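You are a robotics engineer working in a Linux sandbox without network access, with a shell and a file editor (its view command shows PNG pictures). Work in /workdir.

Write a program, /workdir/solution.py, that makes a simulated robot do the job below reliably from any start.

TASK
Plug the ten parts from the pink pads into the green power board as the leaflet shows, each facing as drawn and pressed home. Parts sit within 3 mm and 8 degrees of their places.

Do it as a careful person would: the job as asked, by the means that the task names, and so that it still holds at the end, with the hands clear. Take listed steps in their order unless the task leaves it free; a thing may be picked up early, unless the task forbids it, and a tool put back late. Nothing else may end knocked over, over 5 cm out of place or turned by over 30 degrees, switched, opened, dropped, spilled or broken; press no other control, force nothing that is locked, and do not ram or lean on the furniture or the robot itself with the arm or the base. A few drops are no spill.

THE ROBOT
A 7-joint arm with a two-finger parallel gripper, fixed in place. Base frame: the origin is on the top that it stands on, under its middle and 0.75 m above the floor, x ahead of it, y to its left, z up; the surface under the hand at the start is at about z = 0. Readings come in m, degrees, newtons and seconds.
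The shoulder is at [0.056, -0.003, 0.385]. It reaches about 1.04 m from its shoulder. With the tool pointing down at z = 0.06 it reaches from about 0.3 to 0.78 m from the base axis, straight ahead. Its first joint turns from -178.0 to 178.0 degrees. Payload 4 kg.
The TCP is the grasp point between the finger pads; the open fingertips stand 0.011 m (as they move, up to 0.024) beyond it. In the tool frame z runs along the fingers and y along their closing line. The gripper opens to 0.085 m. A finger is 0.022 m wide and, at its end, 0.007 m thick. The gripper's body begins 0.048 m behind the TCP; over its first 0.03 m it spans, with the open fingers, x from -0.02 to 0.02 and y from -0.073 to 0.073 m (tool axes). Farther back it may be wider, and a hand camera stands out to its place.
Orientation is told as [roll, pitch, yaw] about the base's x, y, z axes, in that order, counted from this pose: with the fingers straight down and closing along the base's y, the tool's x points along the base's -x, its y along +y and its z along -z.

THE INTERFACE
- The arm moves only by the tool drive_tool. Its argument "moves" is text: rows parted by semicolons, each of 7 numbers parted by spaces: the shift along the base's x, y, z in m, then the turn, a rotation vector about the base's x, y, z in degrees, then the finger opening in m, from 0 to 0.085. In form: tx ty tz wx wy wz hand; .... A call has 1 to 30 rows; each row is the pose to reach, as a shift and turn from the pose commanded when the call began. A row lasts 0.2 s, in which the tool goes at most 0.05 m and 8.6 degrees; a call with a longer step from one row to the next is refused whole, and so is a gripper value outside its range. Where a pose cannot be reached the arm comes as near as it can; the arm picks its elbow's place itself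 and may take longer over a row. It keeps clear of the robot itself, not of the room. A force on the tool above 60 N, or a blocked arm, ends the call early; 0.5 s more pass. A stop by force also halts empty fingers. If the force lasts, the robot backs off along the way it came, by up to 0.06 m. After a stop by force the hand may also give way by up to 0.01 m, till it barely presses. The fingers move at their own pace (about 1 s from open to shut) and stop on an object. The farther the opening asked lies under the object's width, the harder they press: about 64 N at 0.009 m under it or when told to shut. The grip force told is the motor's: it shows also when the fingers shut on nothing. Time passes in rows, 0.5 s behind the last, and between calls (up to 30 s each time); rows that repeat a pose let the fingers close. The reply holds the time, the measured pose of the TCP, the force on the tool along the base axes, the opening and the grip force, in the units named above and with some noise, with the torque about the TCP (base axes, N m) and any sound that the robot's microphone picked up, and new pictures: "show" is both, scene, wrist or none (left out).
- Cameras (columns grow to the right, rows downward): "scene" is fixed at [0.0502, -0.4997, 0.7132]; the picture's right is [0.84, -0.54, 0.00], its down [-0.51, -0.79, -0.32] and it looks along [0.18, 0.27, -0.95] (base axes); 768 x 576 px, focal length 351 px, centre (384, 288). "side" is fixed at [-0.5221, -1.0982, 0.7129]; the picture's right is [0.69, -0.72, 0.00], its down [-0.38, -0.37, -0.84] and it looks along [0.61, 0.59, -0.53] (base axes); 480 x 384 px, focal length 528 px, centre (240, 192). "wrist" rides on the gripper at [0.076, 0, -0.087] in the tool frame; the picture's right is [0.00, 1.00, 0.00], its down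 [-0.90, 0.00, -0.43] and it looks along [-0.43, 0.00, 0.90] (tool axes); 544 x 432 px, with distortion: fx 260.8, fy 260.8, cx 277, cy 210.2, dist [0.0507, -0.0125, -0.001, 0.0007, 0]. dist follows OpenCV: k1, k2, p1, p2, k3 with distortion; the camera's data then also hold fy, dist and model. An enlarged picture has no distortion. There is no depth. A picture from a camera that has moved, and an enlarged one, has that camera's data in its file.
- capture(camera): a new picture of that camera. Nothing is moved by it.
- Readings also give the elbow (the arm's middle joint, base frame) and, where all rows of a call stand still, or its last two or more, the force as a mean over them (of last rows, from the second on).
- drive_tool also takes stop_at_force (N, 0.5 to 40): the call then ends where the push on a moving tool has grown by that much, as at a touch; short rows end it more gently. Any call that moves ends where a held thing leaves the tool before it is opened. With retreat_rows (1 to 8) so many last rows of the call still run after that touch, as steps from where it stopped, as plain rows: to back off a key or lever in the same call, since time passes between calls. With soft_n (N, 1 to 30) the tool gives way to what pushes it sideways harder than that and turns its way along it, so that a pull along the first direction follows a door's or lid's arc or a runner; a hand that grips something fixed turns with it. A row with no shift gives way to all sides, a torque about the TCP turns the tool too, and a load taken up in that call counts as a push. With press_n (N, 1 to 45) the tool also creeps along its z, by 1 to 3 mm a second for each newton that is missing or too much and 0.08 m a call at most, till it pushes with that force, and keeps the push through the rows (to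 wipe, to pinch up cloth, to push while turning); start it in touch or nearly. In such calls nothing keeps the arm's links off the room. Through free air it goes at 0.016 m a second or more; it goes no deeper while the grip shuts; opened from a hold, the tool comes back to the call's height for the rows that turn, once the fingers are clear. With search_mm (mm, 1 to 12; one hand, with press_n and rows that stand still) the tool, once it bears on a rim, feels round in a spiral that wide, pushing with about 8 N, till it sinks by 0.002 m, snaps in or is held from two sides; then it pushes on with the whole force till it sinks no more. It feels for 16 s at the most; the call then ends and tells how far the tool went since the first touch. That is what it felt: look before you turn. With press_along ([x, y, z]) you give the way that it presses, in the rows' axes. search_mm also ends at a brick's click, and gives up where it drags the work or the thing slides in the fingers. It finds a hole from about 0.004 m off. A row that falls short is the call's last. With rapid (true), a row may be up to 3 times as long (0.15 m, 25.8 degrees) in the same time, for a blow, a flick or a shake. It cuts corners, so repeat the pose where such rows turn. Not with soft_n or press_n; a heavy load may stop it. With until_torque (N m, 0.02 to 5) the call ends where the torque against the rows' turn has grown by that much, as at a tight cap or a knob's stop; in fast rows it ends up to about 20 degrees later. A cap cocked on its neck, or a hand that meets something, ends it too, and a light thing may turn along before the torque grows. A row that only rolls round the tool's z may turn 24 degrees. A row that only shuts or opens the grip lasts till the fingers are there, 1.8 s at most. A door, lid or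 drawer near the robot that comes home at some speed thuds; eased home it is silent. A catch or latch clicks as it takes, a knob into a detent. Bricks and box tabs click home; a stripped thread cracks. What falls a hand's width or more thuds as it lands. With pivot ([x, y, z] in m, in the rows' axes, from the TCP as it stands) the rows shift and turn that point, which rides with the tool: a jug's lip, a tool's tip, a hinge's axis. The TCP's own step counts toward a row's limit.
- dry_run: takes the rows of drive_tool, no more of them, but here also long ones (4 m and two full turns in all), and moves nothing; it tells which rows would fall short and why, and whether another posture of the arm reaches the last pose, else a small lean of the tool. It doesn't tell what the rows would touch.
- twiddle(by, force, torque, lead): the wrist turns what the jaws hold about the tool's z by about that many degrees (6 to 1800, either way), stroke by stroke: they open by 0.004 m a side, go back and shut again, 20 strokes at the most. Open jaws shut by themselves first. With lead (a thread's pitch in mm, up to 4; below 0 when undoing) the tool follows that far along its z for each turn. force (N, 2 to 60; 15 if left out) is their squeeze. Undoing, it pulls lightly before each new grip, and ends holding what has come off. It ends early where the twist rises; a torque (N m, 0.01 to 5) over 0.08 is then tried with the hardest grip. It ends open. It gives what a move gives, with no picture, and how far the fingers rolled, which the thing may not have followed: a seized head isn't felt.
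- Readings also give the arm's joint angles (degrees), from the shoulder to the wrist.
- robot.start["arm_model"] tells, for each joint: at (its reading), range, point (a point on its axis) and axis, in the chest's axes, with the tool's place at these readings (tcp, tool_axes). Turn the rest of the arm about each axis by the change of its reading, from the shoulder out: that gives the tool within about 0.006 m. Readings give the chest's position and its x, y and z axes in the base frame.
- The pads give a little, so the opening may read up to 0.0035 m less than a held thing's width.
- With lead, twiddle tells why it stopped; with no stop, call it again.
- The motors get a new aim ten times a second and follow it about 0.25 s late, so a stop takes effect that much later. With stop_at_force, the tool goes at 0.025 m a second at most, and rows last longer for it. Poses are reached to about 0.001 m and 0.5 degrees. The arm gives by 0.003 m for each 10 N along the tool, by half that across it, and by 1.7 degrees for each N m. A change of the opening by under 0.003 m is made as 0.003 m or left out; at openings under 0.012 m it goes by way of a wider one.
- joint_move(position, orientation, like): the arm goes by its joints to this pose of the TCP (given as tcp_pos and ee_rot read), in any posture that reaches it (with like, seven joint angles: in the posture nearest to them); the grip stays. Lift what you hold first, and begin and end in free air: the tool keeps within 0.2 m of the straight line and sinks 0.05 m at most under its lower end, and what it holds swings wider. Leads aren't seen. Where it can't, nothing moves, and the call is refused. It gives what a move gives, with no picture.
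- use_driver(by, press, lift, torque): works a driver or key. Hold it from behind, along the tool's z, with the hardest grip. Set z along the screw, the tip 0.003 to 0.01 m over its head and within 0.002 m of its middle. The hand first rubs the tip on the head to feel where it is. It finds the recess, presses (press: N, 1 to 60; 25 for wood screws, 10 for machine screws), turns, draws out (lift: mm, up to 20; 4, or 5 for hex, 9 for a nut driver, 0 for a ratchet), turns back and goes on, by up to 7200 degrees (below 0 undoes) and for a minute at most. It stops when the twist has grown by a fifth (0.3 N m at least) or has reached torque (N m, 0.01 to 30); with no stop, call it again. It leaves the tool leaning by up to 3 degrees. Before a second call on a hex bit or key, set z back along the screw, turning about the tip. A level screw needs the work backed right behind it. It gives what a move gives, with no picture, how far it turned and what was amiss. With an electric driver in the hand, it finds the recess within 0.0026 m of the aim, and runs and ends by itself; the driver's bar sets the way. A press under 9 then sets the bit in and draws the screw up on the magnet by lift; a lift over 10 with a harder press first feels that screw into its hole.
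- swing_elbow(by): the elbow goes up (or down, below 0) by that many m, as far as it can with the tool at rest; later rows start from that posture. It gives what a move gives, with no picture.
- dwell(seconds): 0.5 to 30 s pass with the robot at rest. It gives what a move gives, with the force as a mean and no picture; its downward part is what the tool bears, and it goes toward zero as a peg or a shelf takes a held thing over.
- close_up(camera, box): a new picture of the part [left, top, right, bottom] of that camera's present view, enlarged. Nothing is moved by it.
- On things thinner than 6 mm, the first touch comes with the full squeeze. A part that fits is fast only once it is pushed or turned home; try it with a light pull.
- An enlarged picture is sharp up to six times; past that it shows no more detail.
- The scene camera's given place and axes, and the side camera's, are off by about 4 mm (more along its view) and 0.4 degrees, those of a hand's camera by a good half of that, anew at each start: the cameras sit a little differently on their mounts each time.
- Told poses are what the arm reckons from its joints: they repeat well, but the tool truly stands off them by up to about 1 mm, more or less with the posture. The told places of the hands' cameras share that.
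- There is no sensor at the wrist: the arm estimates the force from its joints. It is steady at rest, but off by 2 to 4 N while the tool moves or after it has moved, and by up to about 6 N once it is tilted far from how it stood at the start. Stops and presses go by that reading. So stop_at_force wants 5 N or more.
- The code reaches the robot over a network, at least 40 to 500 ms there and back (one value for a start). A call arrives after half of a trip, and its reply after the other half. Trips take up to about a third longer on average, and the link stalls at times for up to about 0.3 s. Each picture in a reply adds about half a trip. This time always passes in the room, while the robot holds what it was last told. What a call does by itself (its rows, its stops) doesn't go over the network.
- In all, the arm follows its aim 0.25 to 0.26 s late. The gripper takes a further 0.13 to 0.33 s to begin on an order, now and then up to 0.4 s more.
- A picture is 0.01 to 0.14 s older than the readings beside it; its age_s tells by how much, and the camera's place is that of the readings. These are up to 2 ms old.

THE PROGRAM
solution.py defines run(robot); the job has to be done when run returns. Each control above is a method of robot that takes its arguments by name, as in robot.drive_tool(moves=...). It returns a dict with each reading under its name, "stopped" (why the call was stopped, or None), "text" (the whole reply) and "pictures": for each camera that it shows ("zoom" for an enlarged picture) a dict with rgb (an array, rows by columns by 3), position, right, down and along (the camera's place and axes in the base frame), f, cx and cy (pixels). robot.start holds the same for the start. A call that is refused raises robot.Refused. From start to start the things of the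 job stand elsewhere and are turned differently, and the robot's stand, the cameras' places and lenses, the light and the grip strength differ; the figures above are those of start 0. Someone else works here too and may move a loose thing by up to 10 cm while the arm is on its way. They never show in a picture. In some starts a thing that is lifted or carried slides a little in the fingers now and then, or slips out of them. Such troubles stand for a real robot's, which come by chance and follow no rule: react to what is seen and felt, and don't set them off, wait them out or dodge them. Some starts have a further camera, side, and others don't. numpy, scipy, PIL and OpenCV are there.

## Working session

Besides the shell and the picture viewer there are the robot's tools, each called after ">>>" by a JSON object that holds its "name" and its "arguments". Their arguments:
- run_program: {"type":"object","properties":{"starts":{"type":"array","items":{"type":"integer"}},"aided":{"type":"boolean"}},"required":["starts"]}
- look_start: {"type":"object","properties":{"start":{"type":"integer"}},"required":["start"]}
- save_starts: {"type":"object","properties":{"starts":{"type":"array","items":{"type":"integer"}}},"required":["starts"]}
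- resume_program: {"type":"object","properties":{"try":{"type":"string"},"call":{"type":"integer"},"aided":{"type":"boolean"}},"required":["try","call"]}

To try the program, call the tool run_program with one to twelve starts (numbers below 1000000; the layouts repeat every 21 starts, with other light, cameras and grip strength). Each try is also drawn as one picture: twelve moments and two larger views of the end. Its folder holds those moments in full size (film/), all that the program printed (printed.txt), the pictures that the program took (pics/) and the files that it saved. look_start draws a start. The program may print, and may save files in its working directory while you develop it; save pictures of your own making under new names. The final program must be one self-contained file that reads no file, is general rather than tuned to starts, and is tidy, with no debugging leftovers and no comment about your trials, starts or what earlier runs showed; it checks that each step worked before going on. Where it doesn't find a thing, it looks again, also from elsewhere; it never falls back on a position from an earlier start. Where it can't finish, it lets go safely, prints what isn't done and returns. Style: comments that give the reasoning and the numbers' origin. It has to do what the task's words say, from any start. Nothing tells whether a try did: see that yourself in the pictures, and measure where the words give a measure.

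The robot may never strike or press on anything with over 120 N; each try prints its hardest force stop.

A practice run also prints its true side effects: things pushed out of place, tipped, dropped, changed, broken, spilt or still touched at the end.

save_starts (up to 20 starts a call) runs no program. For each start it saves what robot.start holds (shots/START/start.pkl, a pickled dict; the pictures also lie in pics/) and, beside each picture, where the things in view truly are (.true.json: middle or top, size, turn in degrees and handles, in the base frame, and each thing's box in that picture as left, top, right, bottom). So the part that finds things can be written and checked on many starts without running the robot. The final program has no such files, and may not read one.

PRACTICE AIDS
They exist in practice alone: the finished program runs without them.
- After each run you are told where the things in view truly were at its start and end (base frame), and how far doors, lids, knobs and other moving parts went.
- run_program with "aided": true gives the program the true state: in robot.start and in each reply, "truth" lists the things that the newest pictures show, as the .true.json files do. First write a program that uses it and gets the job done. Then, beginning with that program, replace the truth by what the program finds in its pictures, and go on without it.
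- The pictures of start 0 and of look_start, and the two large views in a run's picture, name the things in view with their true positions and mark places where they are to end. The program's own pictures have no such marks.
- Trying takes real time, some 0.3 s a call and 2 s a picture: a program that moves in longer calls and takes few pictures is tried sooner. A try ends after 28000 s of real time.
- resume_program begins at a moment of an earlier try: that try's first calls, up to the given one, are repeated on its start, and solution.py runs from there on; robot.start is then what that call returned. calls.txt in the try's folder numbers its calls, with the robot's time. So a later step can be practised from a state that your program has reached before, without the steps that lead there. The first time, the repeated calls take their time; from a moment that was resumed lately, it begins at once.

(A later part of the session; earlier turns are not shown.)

```bash
cd /workdir && cat src/a_geom.py src/a_space.py src/b_shape.py
```

```text
import contextlib
import functools
import itertools

import cv2
import numpy as np
from scipy.ndimage import gaussian_filter
from scipy.optimize import least_squares
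from scipy.spatial import ConvexHull
from scipy.spatial.transform import Rotation

# ----------------------------------------------------------------------------
# Poses: 4 x 4 matrices, in mm
# ----------------------------------------------------------------------------

EX, EY, EZ = np.eye(3)


def pose(R=np.eye(3), p=(0, 0, 0)):
    T = np.eye(4)
    T[:3, :3], T[:3, 3] = R, p
    return T


def shift(p):
    return pose(p=p)


def unit(v):
    return v / np.maximum(np.linalg.norm(v, axis=-1, keepdims=True), 1e-9)


def turn(axis, degrees):
    return Rotation.from_rotvec(unit(np.asarray(axis, float)) * np.radians(degrees)).as_matrix()


def rotvec(R):
    return Rotation.from_matrix(R).as_rotvec()


def angle(R):
    return np.degrees(np.arccos(np.clip((np.trace(R[:3, :3]) - 1) / 2, -1, 1)))


def inv(T):
    return pose(T[:3, :3].T, -T[:3, :3].T @ T[:3, 3])


def carry(T, points):
    return np.asarray(points, float) @ T[:3, :3].T + T[:3, 3]


def nudged(T, step):
    """T shifted by step[:3] and turned about its own origin by step[3:] (radians, outer axes)."""
    return pose(Rotation.from_rotvec(step[3:]).as_matrix() @ T[:3, :3], T[:3, 3] + step[:3])


def difference(T, T0):
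    """The step that nudges T0 to T."""
    return np.r_[T[:3, 3] - T0[:3, 3], rotvec(T[:3, :3] @ T0[:3, :3].T)]


def heading(v):
    return np.degrees(np.arctan2(v[1], v[0]))


def slant(v):
    """Degrees between a direction and straight up."""
    return np.degrees(np.arccos(np.clip(unit(v)[2], -1, 1)))


def levelled(T, z):
    return pose(turn(EZ, heading(T[:3, 0])), (*T[:2, 3], z))


def squared_up(R):
    return Rotation.from_matrix(R).as_matrix()


# ----------------------------------------------------------------------------
# Solids: turned boxes, as arrays of (three axes, middle, half sizes), for clearances
# ----------------------------------------------------------------------------

def solids(*spans):
    spans = np.sort(np.array(spans, float).reshape(-1, 3, 2), axis=2)
    return np.concatenate([np.tile(np.eye(3), (len(spans), 1, 1)), spans.mean(2)[:, None],
                           np.ptp(spans, axis=2)[:, None] / 2], axis=1)


def placed(T, boxes):
    boxes = boxes.copy()
    boxes[:, :4] = boxes[:, :4] @ T[:3, :3].T
    boxes[:, 3] += T[:3, 3]
    return boxes


def clearance(A, B, shifts=np.zeros((1, 3)), enough=12.0):
    """Least gap between the solids A, moved by each shift, and the solids B; below 0 they overlap.

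    The gap is the widest along the 15 axes that can part two boxes, and is told up to `enough`.
    """
    middle = shifts.mean(0)
    apart = A[:, None, 3] + middle - B[None, :, 3]
    outside = np.maximum(np.abs(np.einsum("abk,bik->abi", apart, B[:, :3])) - B[:, 4], 0)
    radius = np.linalg.norm(A[:, 4], axis=1) + np.linalg.norm(shifts - middle, axis=1).max()
    i, j = np.nonzero(np.linalg.norm(outside, axis=2) < radius[:, None] + enough)
    a, b = A[i], B[j]
    crossed = unit(np.cross(a[:, :3, None], b[:, None, :3]).reshape(-1, 9, 3))
    axes = np.concatenate([a[:, :3], b[:, :3], crossed], axis=1)
    depth = sum((np.abs(axes @ c[:, :3].transpose(0, 2, 1)) * c[:, None, 4]).sum(2) for c in (a, b))
    depth[np.linalg.norm(axes, axis=2) < 0.5] = np.inf
    gaps = np.abs(axes @ (a[:, 3] - b[:, 3])[..., None] + axes @ shifts.T) - depth[..., None]
    return gaps.max(1).min(0, initial=enough)


def fingertip(gap):
    """How far the tips stand beyond the TCP: each finger swings on a link 57.5 mm long."""
    return np.sqrt(57.5 ** 2 - (gap / 2 - 5.5) ** 2) - 33.3


def finger_spans(gap):
    tip, y = fingertip(gap), gap / 2
    return [spans for s in (1, -1) for spans in (
        ((-11, 11), (s * y, s * (y + 7.4)), (tip - 38, tip)),
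        ((-8, 8), (s * (y + 7), s * (y + 14)), (tip - 44, tip - 6)),
        ((-15, 15), (s * (y + 1), s * (y + 34)), (tip - 56, tip - 43)))]


def hand(gap):
    """Fingers, links, body, cable box, camera, vision module and wrist, in the tool frame.

    The sizes are read off square-on pictures; all but the fingers have about 4 mm to spare.
    """
    tip, y = fingertip(gap), gap / 2
    return solids(*finger_spans(gap),
                  ((-23, 23), span(0, 2 * min(y + 49, 78)), (tip - 72, tip - 55)),
                  ((-24, 24), span(0, 132 + 0.3 * gap), (-104, tip - 70)),
                  ((-43, 43), (-46, 46), (-150, -99)),
                  ((-58, -28), (-24, 24), (-135, -81)),
                  ((60, 101), (-19, 19), (-130, -80)),
                  ((0, 88), (-54, 54), (-185, -128)),
                  ((-49, 49), (-49, 49), (-358, -150)))


# ----------------------------------------------------------------------------
# Shapes made of coloured boxes, and fitting their edges to pictures
# ----------------------------------------------------------------------------

def box(x, y, z, colour, radius=0.0):
    """A box from its three spans; a span of no length makes it a print on a face."""
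    return np.array([x[0], y[0], z[0]], float), np.array([x[1], y[1], z[1]], float), colour, radius


def span(middle, length):
    return middle - length / 2, middle + length / 2


def entry(lo, hi, origin, rays):
    """For each ray and box, how many ray lengths from the origin it enters (inf: never)."""
    scale = (1 / np.where(np.abs(rays) < 1e-9, 1e-9, rays)).astype(np.float32)
    near, far = np.float32(0), np.float32(np.inf)
    for k in range(3):
        a = np.float32(lo[:, k] - origin[k]) * scale[..., k, None]
        b = np.float32(hi[:, k] - origin[k]) * scale[..., k, None]
        near, far = np.maximum(near, np.minimum(a, b)), np.minimum(far, np.maximum(a, b))
    return np.where(near <= far, near, np.inf)


class Shape:
    def __init__(self, boxes, pitch=1.0):
        self.boxes = boxes
        self.lo, self.hi = (np.array([b[i] for b in boxes]) for i in (0, 1))
        self.solid = (self.hi - self.lo).min(1) > 0
        self.size = self.hi.max(0) - self.lo.min(0)
        self.middle = (self.hi.max(0) + self.lo.min(0)) / 2
        self.solids = solids(*np.dstack([self.lo, self.hi])[self.solid])
        self.corners = np.array([c for lo, hi in zip(self.lo[self.solid], self.hi[self.solid])
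                                 for c in itertools.product(*zip(lo, hi))])
        rows = []
        for index, (lo, hi, colour, radius) in enumerate(boxes):
            for k, i, j in ((0, 1, 2), (1, 2, 0), (2, 0, 1)):
                count = int((hi[k] - lo[k]) / pitch + 0.27) * (colour != "text")  # lettering has no outline
                sides = [(-1, 1) if hi[a] > lo[a] else (0,) for a in (i, j)]
                for si, sj in itertools.product(*sides):
                    n1, n2 = np.eye(3)[i] * si, np.eye(3)[j] * sj
                    core = (lo + hi) / 2 + (n1 + n2) * ((hi - lo) / 2 - radius)
                    for t in (np.arange(count) + 0.5) / max(count, 1) - 0.5:
                        rows.append(np.r_[core + np.eye(3)[k] * t * (hi[k] - lo[k] - 2 * radius),
                                          np.eye(3)[k], n1, n2, radius, index])
        rows = np.array(rows)
        self.core, self.way, self.n1, self.n2 = (rows[:, a:a + 3] for a in (0, 3, 6, 9))
        self.radius, self.owner = rows[:, 12:13], rows[:, 13].astype(int)
        # Prints are known to be lighter (+1) or darker (-1) than what surrounds them.
        light = np.array([1 if b[2] in ("white", "yellow") else -1 for b in boxes])
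        self.tone = (light * ~self.solid)[self.owner]

    def hides(self, eye, points, owner=None):
        """Which points lie behind one of the boxes (other than their own) for that eye."""
        rays = points - eye
        first = entry(self.lo[self.solid] + 0.03, self.hi[self.solid] - 0.03, eye, rays)
        if owner is not None:
            first[owner[:, None] == np.flatnonzero(self.solid)] = np.inf
        return first.min(1) < 1 - 0.05 / np.linalg.norm(rays, axis=1)

    def hit(self, eye, rays):
        """The first box along each ray, and how far it is (inf: none). Prints lie on top of their face."""
        far = entry(self.lo, self.hi, eye, rays)
        return (far * (1 - 1e-4 * ~self.solid)).argmin(-1), far.min(-1)

    def aspects(self):
        """For 400 directions of view: 90 points spread over what shows, their boxes, and the area."""
        z = np.linspace(-0.9975, 0.9975, 400)
        spiral = np.arange(400) * np.pi * (3 - np.sqrt(5))
        ways = np.c_[np.sqrt(1 - z * z) * np.cos(spiral), np.sqrt(1 - z * z) * np.sin(spiral), z]
        scatter = (np.arange(500)[:, None] * [0.7548777, 0.5698403]) % 1  # fills a square evenly
        points, boxes, areas = [], [], []
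        for way in ways:
            across = unit(np.cross(way, EZ))
            plane = np.array([across, np.cross(way, across)])
            flat = (self.corners - self.middle) @ plane.T
            eye = self.middle + 1000 * way
            rays = self.middle + (flat.min(0) + scatter * np.ptp(flat, axis=0)) @ plane - eye
            first, far = self.hit(eye, rays)
            shown = np.flatnonzero(np.isfinite(far))
            some = np.resize(shown, 90)
            points.append(eye + rays[some] * far[some, None] - self.middle)
            boxes.append(first[some])
            areas.append(np.ptp(flat, axis=0).prod() * len(shown) / len(rays))
        return np.float32(ways), np.float32(points), np.array(boxes), np.array(areas)

    def edges(self, eye):
        """Points on all edges as they appear from the eye, and which of them show."""
        sight = eye - self.core
        f1, f2 = (sight * self.n1).sum(1) > 0, (sight * self.n2).sum(1) > 0
        # A rounded edge appears at its crest between two seen faces, else where the sight grazes it.
        crest = unit(self.n1 + self.n2)
        graze = unit(np.cross(self.way, sight))
        graze *= np.sign((graze * crest).sum(1, keepdims=True))
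        points = self.core + self.radius * np.where((f1 & f2)[:, None], crest, graze)
        shown = f1 | f2 | ~self.solid[self.owner]
        shown[shown] = ~self.hides(eye, points[shown], self.owner[shown])
        return points, shown


class View:
    """One picture, undistorted, with its camera's pose T (right, down, along)."""

    def __init__(self, picture, T=None):
        self.rgb, self.f = np.ascontiguousarray(picture["rgb"], np.uint8), picture["f"]
        self.centre = np.array([picture["cx"], picture["cy"]]) - 0.5
        if picture.get("dist") is not None:
            K = np.array([[self.f, 0, self.centre[0]], [0, self.f, self.centre[1]], [0, 0, 1]])
            self.rgb = cv2.undistort(self.rgb, K, np.array(picture["dist"], float))
        axes = np.array([picture[k] for k in ("right", "down", "along")], float).T
        self.T = pose(squared_up(axes), 1000 * np.array(picture["position"], float)) if T is None else T
        self.size = np.array(self.rgb.shape[1::-1])
        # Colour gradients as a tensor, relative to the brightness so that shaded edges count too.
        soft = cv2.GaussianBlur(self.rgb.astype(np.float32), (0, 0), 1.0)
        level = cv2.GaussianBlur(soft.mean(2), (0, 0), 2.0)[..., None] + 40
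        gx, gy = (cv2.Sobel(soft, cv2.CV_32F, a, 1 - a, scale=1 / 8) / level for a in (1, 0))
        self.tensor = np.dstack([(gx * gx).sum(2), (gx * gy).sum(2), (gy * gy).sum(2)])
        self.slope = np.dstack([gx.sum(2), gy.sum(2)])

    def project(self, points):
        c = carry(inv(self.T), points)
        return self.f * c[..., :2] / np.maximum(c[..., 2:], 1) + self.centre

    def rays(self, pixels):
        flat = (np.asarray(pixels, float) - self.centre) / self.f
        return np.concatenate([flat, np.ones_like(flat[..., :1])], -1) @ self.T[:3, :3].T

    def on_level(self, pixels, z):
        rays = self.rays(pixels)
        return self.T[:3, 3] + rays * (z - self.T[2, 3]) / np.minimum(rays[..., 2:], -1e-3)

    def inside(self, pixels, border=0):
        return ((pixels >= border) & (pixels <= self.size - 1 - border)).all(-1)


def sample(image, pixels):
    return cv2.remap(image, np.float32(pixels), None, cv2.INTER_LINEAR)


class Matches:
    """For each visible edge point of a shape, the picture's four best edges along its normal."""

    def __init__(self, shape, T, view, reach, others=()):
        eye = view.T[:3, 3]
        points, shown = shape.edges(carry(inv(T), eye))
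        world = carry(T, points)
        shown &= view.inside(view.project(world), 4)
        for other, where in others:
            back = inv(where)
            shown[shown] = ~other.hides(carry(back, eye), carry(back, world[shown]))
        self.view, self.index = view, np.flatnonzero(shown)
        self.points, world = points[shown], world[shown]
        self.pixels = view.project(world)
        self.grain = np.maximum(carry(inv(view.T), world)[:, 2], 1) / view.f  # mm per pixel
        along = view.project(world + shape.way[shown] @ T[:3, :3].T) - self.pixels
        # Foreshortened edges crowd their points; weigh them by their length in the picture.
        self.length = np.minimum(np.linalg.norm(along, axis=1) * self.grain, 1)
        along = unit(along)
        self.normal = along[:, ::-1] * [1, -1]
        self.offset = self.strength = np.zeros((0, 4))
        if not len(world):
            return
        most = int(np.clip(reach / np.median(self.grain), 4, 40))
        steps = np.arange(-most - 1, most + 2)
        line = self.pixels[:, None] + steps[:, None] * self.normal[:, None]
        J = sum(sample(view.tensor, line + s * along[:, None]) for s in (-2, 0, 2)) / 3
        nx, ny = self.normal[:, :1], self.normal[:, 1:]
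        across = J[..., 0] * nx * nx + 2 * J[..., 1] * nx * ny + J[..., 2] * ny * ny
        # Edges that run more than about 25 degrees off the expected way cancel out here.
        value = np.sqrt(np.maximum(across - 4 * (J[..., 0] + J[..., 2] - across), 0))
        outward = view.project(world + 0.1 * (shape.n1 + shape.n2)[shown] @ T[:3, :3].T) - self.pixels
        rise = self.normal * (-shape.tone[shown] * (outward * self.normal).sum(1))[:, None]
        value *= (sample(view.slope, line) * rise[:, None]).sum(2) >= 0
        a, b, c = value[:, :-2], value[:, 1:-1], value[:, 2:]
        peak = np.where((b > a) & (b >= c), b, 0)
        place = steps[1:-1] + np.clip((c - a) / (2 * np.maximum(2 * b - a - c, 1e-9)), -0.5, 0.5)
        strength = peak ** 2 / (peak ** 2 + 0.025 ** 2)  # camera grain stays under 0.01
        best = np.argsort(-strength * (1 - 0.5 * np.abs(place) / most), axis=1)[:, :4]
        self.offset = np.take_along_axis(place, best, 1)
        self.strength = np.take_along_axis(strength, best, 1)

    def gaps(self, T, blur):
        """Gap (mm) from each point to its likely edge, its weight, and how well an edge is met."""
        moved = ((self.view.project(carry(T, self.points)) - self.pixels) * self.normal).sum(1)
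        gap = (self.offset - moved[:, None]) * self.grain[:, None]
        blur = np.maximum(blur, 0.8 * self.grain)[:, None]
        near = self.strength * np.exp(-0.5 * (gap / blur) ** 2)
        total = near.sum(1)
        return ((near * gap).sum(1) / (total + 1e-9), self.length * total / (total + 0.25),
                near.max(1, initial=0))

    def slopes(self, T):
        """How each point moves along its normal (mm) as T is nudged."""
        arm = self.points @ T[:3, :3].T
        c = carry(inv(self.view.T), arm + T[:3, 3])
        pull = np.c_[self.normal, -(self.normal * c[:, :2]).sum(1) / c[:, 2]] @ self.view.T[:3, :3].T
        return np.c_[pull, np.cross(arm, pull)]


def fit(shape, T, views, reaches=(2.5, 1.2, 0.6), prior=None, others=()):
    """Pull a shape's pose onto the edges in the views, searching within each reach (mm) in turn.

    prior is a pose and its 6 x 6 inverse covariance. Returns the pose and the share of the visible
    edges that were met.
    """
    # The tool stands off its told pose differently in each posture, so each of several views may slip.
    slips, give = np.zeros((len(views), 3)), 0.3 if len(views) > 1 else 0.01
    stiffness = np.diag([0.3] * 3 + [30] * 3 + [give ** -2] * slips.size)  # the first six only damp
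    for reach in reaches:
        found = [Matches(shape, shift(slip) @ T, view, reach, others) for view, slip in zip(views, slips)]
        for blur in reach * np.array([0.5, 0.4, 0.3, 0.25, 0.2]):
            H, g = stiffness.copy(), np.r_[np.zeros(6), -slips.ravel() / give ** 2]
            for m, slip, own in zip(found, slips, np.eye(len(views))):
                gap, weight, _ = m.gaps(shift(slip) @ T, blur)
                J = m.slopes(T)
                J = np.c_[J, np.kron(own, J[:, :3])]
                # Neighbouring points err alike, so each counts as if it were good to 0.3 mm only.
                H += J.T * weight @ J / 0.3 ** 2
                g += J.T @ (weight * gap) / 0.3 ** 2
            if prior is not None:
                H[:6, :6] += prior[1]
                g[:6] += prior[1] @ difference(prior[0], T)
            step = np.linalg.solve(H, g)
            T, slips = nudged(T, step[:6]), slips + step[6:].reshape(-1, 3)
    met = sum((m.gaps(shift(slip) @ T, 0.2)[2] * m.length).sum() for m, slip in zip(found, slips))
    return T, met / (sum(m.length.sum() for m in found) + 5)
```

```bash
cd /workdir && cat src/e_arm.py
```

```text
# ----------------------------------------------------------------------------
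# The arm
# ----------------------------------------------------------------------------

class Mishap(Exception):
    """A step did not work; the job looks again and tries anew."""


class Slipped(Mishap):
    """The part has left the fingers."""


class Moved(Mishap):
    """The board or a pad is no longer where it was."""


class Unseen(Mishap):
    """The held part does not show as it should."""


class Lost(Mishap):
    """A part is not to be found, or not to be got at."""


TOOL_DOWN = np.diag([-1.0, 1.0, -1.0])
CAMERA = pose(np.array([[0, 1, 0], [-0.9026, 0, -0.4305], [-0.4305, 0, 0.9026]]).T, (76, 0, -87))
# The camera sees the fingertips 34 degrees off the tool's axis; a sight at 11 degrees is well clear of them.
SIGHT = turn(EY, -11) @ EZ
ROOM = 10.0  # that the hand keeps from all things on its way from one place to another


class Joints:
    """Forward and inverse kinematics, from the arm's own description. Angles in radians."""

    # Degrees kept from each joint's end stop, so that the short straight moves never meet one.
    SPARE = np.array([8, 6, 8, 2, 10, 4, 10])

    def __init__(self, start):
        model = start["arm_model"]
        chest = pose(np.array(start["chest axes"]).T, 1000 * np.array(start["chest position"]))
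        self.at, self.limits = np.radians(model["at"]), np.radians(model["range"])
        self.points = carry(chest, 1000 * np.array(model["point"]))
        self.axes = unit(np.array(model["axis"]) @ chest[:3, :3].T)
        self.tool = chest @ pose(squared_up(np.array(model["tool_axes"]).T), 1000 * np.array(model["tcp"]))
        upright, points, _ = self.forward(np.zeros(7))
        self.shoulder, self.upright = np.r_[points[0, :2], points[1, 2]], upright[:3, :3]
        self.upper, self.fore, self.hand = np.diff([*points[1::2, 2], upright[2, 3]])

    def forward(self, q):
        """The tool's pose, and a point on each joint's axis with that axis."""
        T, points, axes = np.eye(4), [], []
        turns = Rotation.from_rotvec(self.axes * (q - self.at)[:, None]).as_matrix()
        for R, point, axis in zip(turns, self.points, self.axes):
            points.append(carry(T, point))
            axes.append(T[:3, :3] @ axis)
            T = T @ pose(R, point - R @ point)
        return T @ self.tool, np.array(points), np.array(axes)

    def follow(self, q, T):
        """The posture nearest to q that reaches T, or None."""
        for _ in range(10):
            now, points, axes = self.forward(q)
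            error = difference(T, now) * [1, 1, 1, 300, 300, 300]
            if np.abs(error).max() < 0.3:
                return q if (self.room(q) > self.SPARE / 2).all() else None
            J = np.c_[np.cross(axes, now[:3, 3] - points), 300 * axes].T
            q = q + J.T @ np.linalg.solve(J @ J.T + 10 * np.eye(6), error)
        return None

    def room(self, q):
        return np.degrees(np.minimum(q - self.limits[:, 0], self.limits[:, 1] - q))

    def best(self, T, near=None):
        """The easiest posture for T and its cost (inf: out of reach), taking the links as straight."""
        reach = T[:3, 3] - self.hand * T[:3, 2] - self.shoulder
        d = np.linalg.norm(reach)
        bend = (d * d - self.upper ** 2 - self.fore ** 2) / (2 * self.upper * self.fore)
        if not -1 < bend < 0.95:  # an elbow straighter than 18 degrees moves the tool poorly
            return None, np.inf
        # The elbow lies on a circle about the line from shoulder to wrist; keep it on the upper half.
        swing = np.radians(np.arange(-60, 61, 5.0))[:, None]
        out = (d * d + self.upper ** 2 - self.fore ** 2) / (2 * d)
        aside = unit(np.cross(reach, EZ))
        elbow = reach * out / d + np.sqrt(self.upper ** 2 - out ** 2) * (
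            np.cos(swing) * np.cross(aside, reach / d) + np.sin(swing) * aside)
        z3, z4 = elbow / self.upper, (reach - elbow) / self.fore
        hinge = unit(np.cross(z3, z4))

        def euler(M):
            return np.stack([np.arctan2(M[:, 1, 2], M[:, 0, 2]), np.arccos(np.clip(M[:, 2, 2], -1, 1)),
                             np.arctan2(M[:, 2, 1], -M[:, 2, 0])], 1)

        shoulder = euler(np.stack([np.cross(hinge, z3), hinge, z3], 2)) * [1, 1, -1]
        wrist = euler(np.stack([np.cross(hinge, z4), hinge, z4], 1) @ T[:3, :3] @ self.upright.T) * [-1, 1, -1]
        q = np.concatenate([np.c_[shoulder, np.full(len(swing), np.arccos(bend)), w]
                            for w in (wrist, wrist * [1, -1, 1] + [np.pi, 0, np.pi])])
        q = (q + np.pi) % (2 * np.pi) - np.pi
        room = self.room(q)
        cost = np.tile(swing[:, 0], 2) ** 2 + (np.maximum(1 - room / 30, 0) ** 2).sum(1) + (q[:, 5] < 0)
        cost += np.maximum(1 - np.abs(q[:, 5]) / 0.25, 0)  # a straight wrist spins at each small move
        if near is not None:
            cost += 0.04 * ((q - near) ** 2).sum(1)
        cost[(room < self.SPARE).any(1)] = np.inf
        return q[cost.argmin()], cost.min()

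    def posture(self, T, near=None):
        q, cost = self.best(T, near)
        return self.follow(q, T) if np.isfinite(cost) else None

    def between(self, a, b):
        """Postures from a to b, bent so that the tool keeps near the straight line and leans little."""
        A, B = self.forward(a)[0], self.forward(b)[0]
        way = []
        for share in np.linspace(0, 1, self.legs(a, b) + 1)[1:-1]:
            q = even = a + share * (b - a)
            wanted = A + share * (B - A)
            for _ in range(6):
                T, points, axes = self.forward(q)
                # A radian of lean counts as 150 mm of distance, a radian of any joint as 60.
                J = np.c_[np.cross(axes, T[:3, 3] - points), 150 * np.cross(axes, T[:3, 2]), 60 * np.eye(7)].T
                error = np.r_[wanted[:3, 3] - T[:3, 3], 150 * (unit(wanted[:3, 2]) - T[:3, 2]), 60 * (even - q)]
                q = np.clip(q + np.linalg.lstsq(J, error)[0], *(self.limits + np.radians(np.outer(self.SPARE, (0.5, -0.5)))).T)
            way.append(q)
        return [a, *way, b]

    @staticmethod
    def legs(a, b):
        """Into how many joint moves to part a way so that the tool bows out by 30 mm at the most."""
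        return int(np.ceil((np.abs(b - a) / np.radians([35, 25, 40, 35, 45, 40, 120])).max() - 0.01))

    def bulk(self, q, carried):
        """The solids of the forearm, and of all that the tool carries, in this posture."""
        T, points, axes = self.forward(q)
        along = unit(points[5] - points[3])
        across = unit(np.cross(axes[3], along))
        forearm = pose(np.array([across, np.cross(along, across), along]).T, points[3])
        return np.concatenate([placed(T, carried), placed(forearm, solids(((-52, 52), (-60, 60), (-50, self.fore))))])


class Arm:
    """The robot's controls in mm and poses. T is the tool as measured, aim as last commanded."""

    def __init__(self, robot):
        self.robot, self.joints = robot, Joints(robot.start)
        self.lens = robot.start["pictures"]["wrist"]
        self.camera = CAMERA
        self.snapped = False
        self.note(robot.start)
        self.aim, self.opening = self.T, min(self.gap, 85)

    def note(self, reply):
        self.T = pose(Rotation.from_euler("xyz", reply["ee_rot"], degrees=True).as_matrix() @ TOOL_DOWN,
                      1000 * np.array(reply["tcp_pos"]))
        self.q, self.gap = np.radians(reply["joint angles"]), 1000 * reply["finger_gap"]
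        self.force, self.squeeze = np.array(reply["force"]), reply["gripper_force"]
        heard = [line for line in reply["text"].splitlines() if line.startswith("heard")]
        self.snapped |= any(word in line for line in heard for word in ("snap", "click"))
        self.stopped = reply["stopped"]
        if self.stopped:
            self.aim = self.T
            if "left the tool" in self.stopped:
                raise Slipped("the part slipped out of the fingers")

    def glide(self, T, pace=20.0, opening=None, detour=(), **options):
        """Go straight to T at `pace` mm a row, after the shifts of a detour; tells whether the move ran to its end."""
        self.opening = self.opening if opening is None else opening
        step = difference(T, self.aim) * [1, 1, 1, *[180 / np.pi] * 3]
        count = int(np.clip(np.ceil(max(np.linalg.norm(step[:3]) / pace, np.linalg.norm(step[3:]) / 5)), 1, 27))
        shares = np.minimum(np.arange(1, count + 2) / count, 1)  # a last row at rest lets the arm settle
        steps = [np.r_[aside, 0, 0, 0] for aside in detour] + [share * step for share in shares]
        rows = [np.r_[step[:3] / 1000, step[3:], self.opening / 1000] for step in steps]
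        try:
            reply = self.robot.drive_tool(moves="; ".join(" ".join(f"{v:.5f}" for v in row) for row in rows), **options)
        except self.robot.Refused as refusal:
            raise Mishap(f"a move was refused: {refusal}")
        self.aim = T
        self.note(reply)
        return not self.stopped

    def settle(self, T, ways=(EX, EY), point=np.zeros(3)):
        """Go to T in free air, until a point of the tool is within 0.3 mm of its place along these ways.

        The arm makes no step under 1 mm, so it lands anywhere within 0.6 mm of its aim and cannot be
        nudged from there. It can step aside and land anew, though; about one landing in three is good.
        """
        if not np.allclose(T, self.aim):
            self.glide(T)
        drift = np.zeros(3)
        for count in range(12):
            error = carry(self.T, point) - carry(T, point)
            if np.linalg.norm(error + drift) > 4:
                raise Mishap("the tool fell short of its place")
            if np.linalg.norm(ways @ error) < 0.25 + 0.02 * count and np.linalg.norm(error) < 1:
                return
            # What goes beyond that scatter, or comes again and again, is an error of the aim as kept here.
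            error -= 0.75 * np.clip(error, -0.6, 0.6)
            self.aim, drift = shift(error) @ self.aim, drift + error
            self.glide(T, detour=[2.5 * unit(np.array([1, np.tan(2.4 * count)])[:len(ways)] @ ways)])

    def grip(self, opening):
        self.opening = float(np.clip(opening, 0, 85))
        self.note(self.robot.drive_tool(moves=f"0 0 0 0 0 0 {self.opening / 1000:.4f}"))

    def is_clear(self, postures, carried, obstacles):
        """Whether the hand has room all along the way through these postures."""
        way = [postures[0]]
        for a, b in zip(postures, postures[1:]):
            # No point of the hand is farther than these levers (mm) from each joint.
            count = int(np.abs(b - a) @ [700, 700, 500, 500, 300, 350, 110] / 25) + 2
            way += list(np.linspace(a, b, count)[1:])
        chunks = (np.concatenate([self.joints.bulk(q, carried) for q in way[first::4]]) for first in range(min(4, len(way))))
        return all(clearance(chunk, obstacles)[0] > ROOM for chunk in chunks)

    def escape(self, q, carried, obstacles):
        """The postures of the shortest straight way from a tight place to where the hand has room."""
        ways = np.array([turn(EZ, azimuth) @ turn(EY, lean) @ EZ for lean in (0, 30, 60, 90) for azimuth in range(0, 360, 30)])
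        steps = np.arange(0, 76, 5)[:, None, None] * ways
        gaps = clearance(self.joints.bulk(q, carried), obstacles, steps.reshape(-1, 3), ROOM + 4).reshape(len(steps), -1)
        gaps[np.minimum.accumulate(gaps) < min(gaps[0, 0] - 0.5, ROOM)] = -np.inf  # it must not get tighter first
        for row in (5, 10, 15) * int(gaps[0, 0] <= ROOM):
            for way in np.argsort(-gaps[row], kind="stable")[:(gaps[row] > ROOM + 1).sum()]:
                out = self.joints.follow(q, shift(steps[row, way]) @ self.joints.forward(q)[0])
                if out is not None and self.is_clear([out], carried, obstacles):
                    return [q, out]
        return [q]

    def exits(self, q, carried, obstacles):
        """Ways from a posture to ever more room, with their costs: up, and away from what is tall."""
        start = self.escape(q, carried, obstacles)
        yield 0, start
        q, tall = start[-1], obstacles[obstacles[:, 3, 2] > 45]
        for lift, aside in ((30, 0), (80, 0), (170, 0), (10, 60), (50, 120), (140, 120), (220, 220)):
            steps = np.array([turn(EZ, azimuth) @ (aside, 0, lift) for azimuth in range(0, 360, 30 if aside else 360)])
            for step in steps[np.argsort(-clearance(self.joints.bulk(q, carried), tall, steps, 300))]:
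                out = self.joints.follow(q, shift(step) @ self.joints.forward(q)[0])
                if out is not None and self.is_clear([q, out], carried, obstacles):
                    yield lift + 2 * aside, start + [out]
                    break

    def route(self, goal, carried, obstacles):
        """Postures that lead to the goal through free air, as low and as straight as will do."""
        ends = itertools.product(*(self.exits(q, carried, obstacles) for q in (self.q, goal)))
        ends = [(out, back[::-1]) for (m, out), (n, back) in sorted(ends, key=lambda pair: pair[0][0] + pair[1][0])]
        for out, back in ends:
            middle = self.joints.between(out[-1], back[0])
            if self.is_clear(middle, carried, obstacles):
                return out + middle[1:-1] + back
        # A detour leans the upper arm back and opens the elbow, which raises the hand.
        bends = np.random.default_rng(0).normal([0, -0.3, 0, -0.3, 0, 0.2, 0], [0.25, 0.2, 0.2, 0.3, 0.2, 0.4, 0.3], (300, 7))
        for bend, (out, back) in zip(sorted(bends, key=np.linalg.norm), itertools.cycle(ends[::-1][:12])):
            middle = [out[-1], (out[-1] + back[0]) / 2 + bend, back[0]]
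            if (self.joints.room(middle[1]) > 0).all() and self.is_clear(middle, carried, obstacles):
                return out + middle[1:-1] + back
        raise Mishap("no clear way for the arm")

    def travel(self, goal, obstacles, load=solids()):
        """Go to a posture by the joints, in legs so short that the robot keeps to the checked way."""
        way = self.route(goal, np.concatenate([hand(self.gap), load]), obstacles)
        for a, b in zip(way, way[1:]):
            for q in np.linspace(a, b, self.joints.legs(a, b) + 1)[1:]:
                T = self.joints.forward(q)[0]
                try:
                    reply = self.robot.joint_move(
                        position=(T[:3, 3] / 1000).tolist(), like=np.degrees(q).tolist(),
                        orientation=Rotation.from_matrix(T[:3, :3] @ TOOL_DOWN).as_euler("xyz", degrees=True).tolist())
                except self.robot.Refused:
                    self.glide(T)  # over one leg the straight way is much the same
                else:
                    self.aim = T
                    self.note(reply)
                if self.stopped or np.linalg.norm(self.T[:3, 3] - T[:3, 3]) > 10:
                    raise Mishap(f"the arm did not get through: {self.stopped}")

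    def face(self, target, distance, obstacles, taken=(), screens=solids(), load=solids()):
        """Bring the camera to where it sees the target past the screens, from another side than those taken."""
        options = []
        for lean, azimuth in itertools.product((14, 26, 38), range(0, 360, 30)):
            outward = turn(EZ, azimuth) @ turn(EY, lean)
            apart = min((np.degrees(np.arccos(min(outward[:, 2] @ unit(eye - target), 1))) for eye in taken), default=90)
            beam = placed(pose(outward, target), solids(((-4, 4), (-4, 4), (10, distance))))
            # Views 40 degrees apart fix the depth about as well as the other two directions.
            fault = max(40 - apart, 0) / 8 + abs(lean - 26) / 40 + (8 - clearance(beam, screens, enough=8)[0]) / 6
            for yaw in range(0, 360, 30):
                R = turn(EZ, yaw) @ TOOL_DOWN
                R = turn(np.cross(outward[:, 2], R @ SIGHT), np.degrees(np.arccos(-outward[:, 2] @ R @ SIGHT))) @ R
                T = pose(R, target + distance * outward[:, 2] - R @ CAMERA[:3, 3])
                q, cost = self.joints.best(T, self.q)
                if np.isfinite(cost):
                    options.append((fault + cost + 0.15 * np.abs(q - self.q).sum(), T))
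        carried = np.concatenate([hand(self.gap), load])
        for _, T in sorted(options, key=lambda option: option[0]):
            q = self.joints.posture(T, self.q)
            if q is not None and self.is_clear([q], carried, obstacles):
                return self.travel(q, obstacles, load)
        if distance > 350:
            raise Mishap("no place to look from")
        self.face(target, 1.3 * distance, obstacles, taken, screens, load)

    def look(self, target, width):
        """A picture from the hand camera, enlarged to show `width` mm across at the target."""
        x, y, z = carry(inv(self.T @ self.camera), target)
        whole = np.array(self.lens["rgb"].shape[1::-1], float)
        size = np.clip(width * self.lens["f"] / z / whole[0], 1 / 6, 0.95) * whole
        middle = self.lens["f"] * np.array([x, y]) / z + [self.lens["cx"], self.lens["cy"]]
        corner = np.clip(middle - size / 2, 0, whole - size)
        reply = self.robot.close_up(camera="wrist", box=np.r_[corner, corner + size].tolist())
        # The camera's place is taken from the tool's, so that what it sees is right for the fingers.
        return View(reply["pictures"]["zoom"], self.T @ self.camera)
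```

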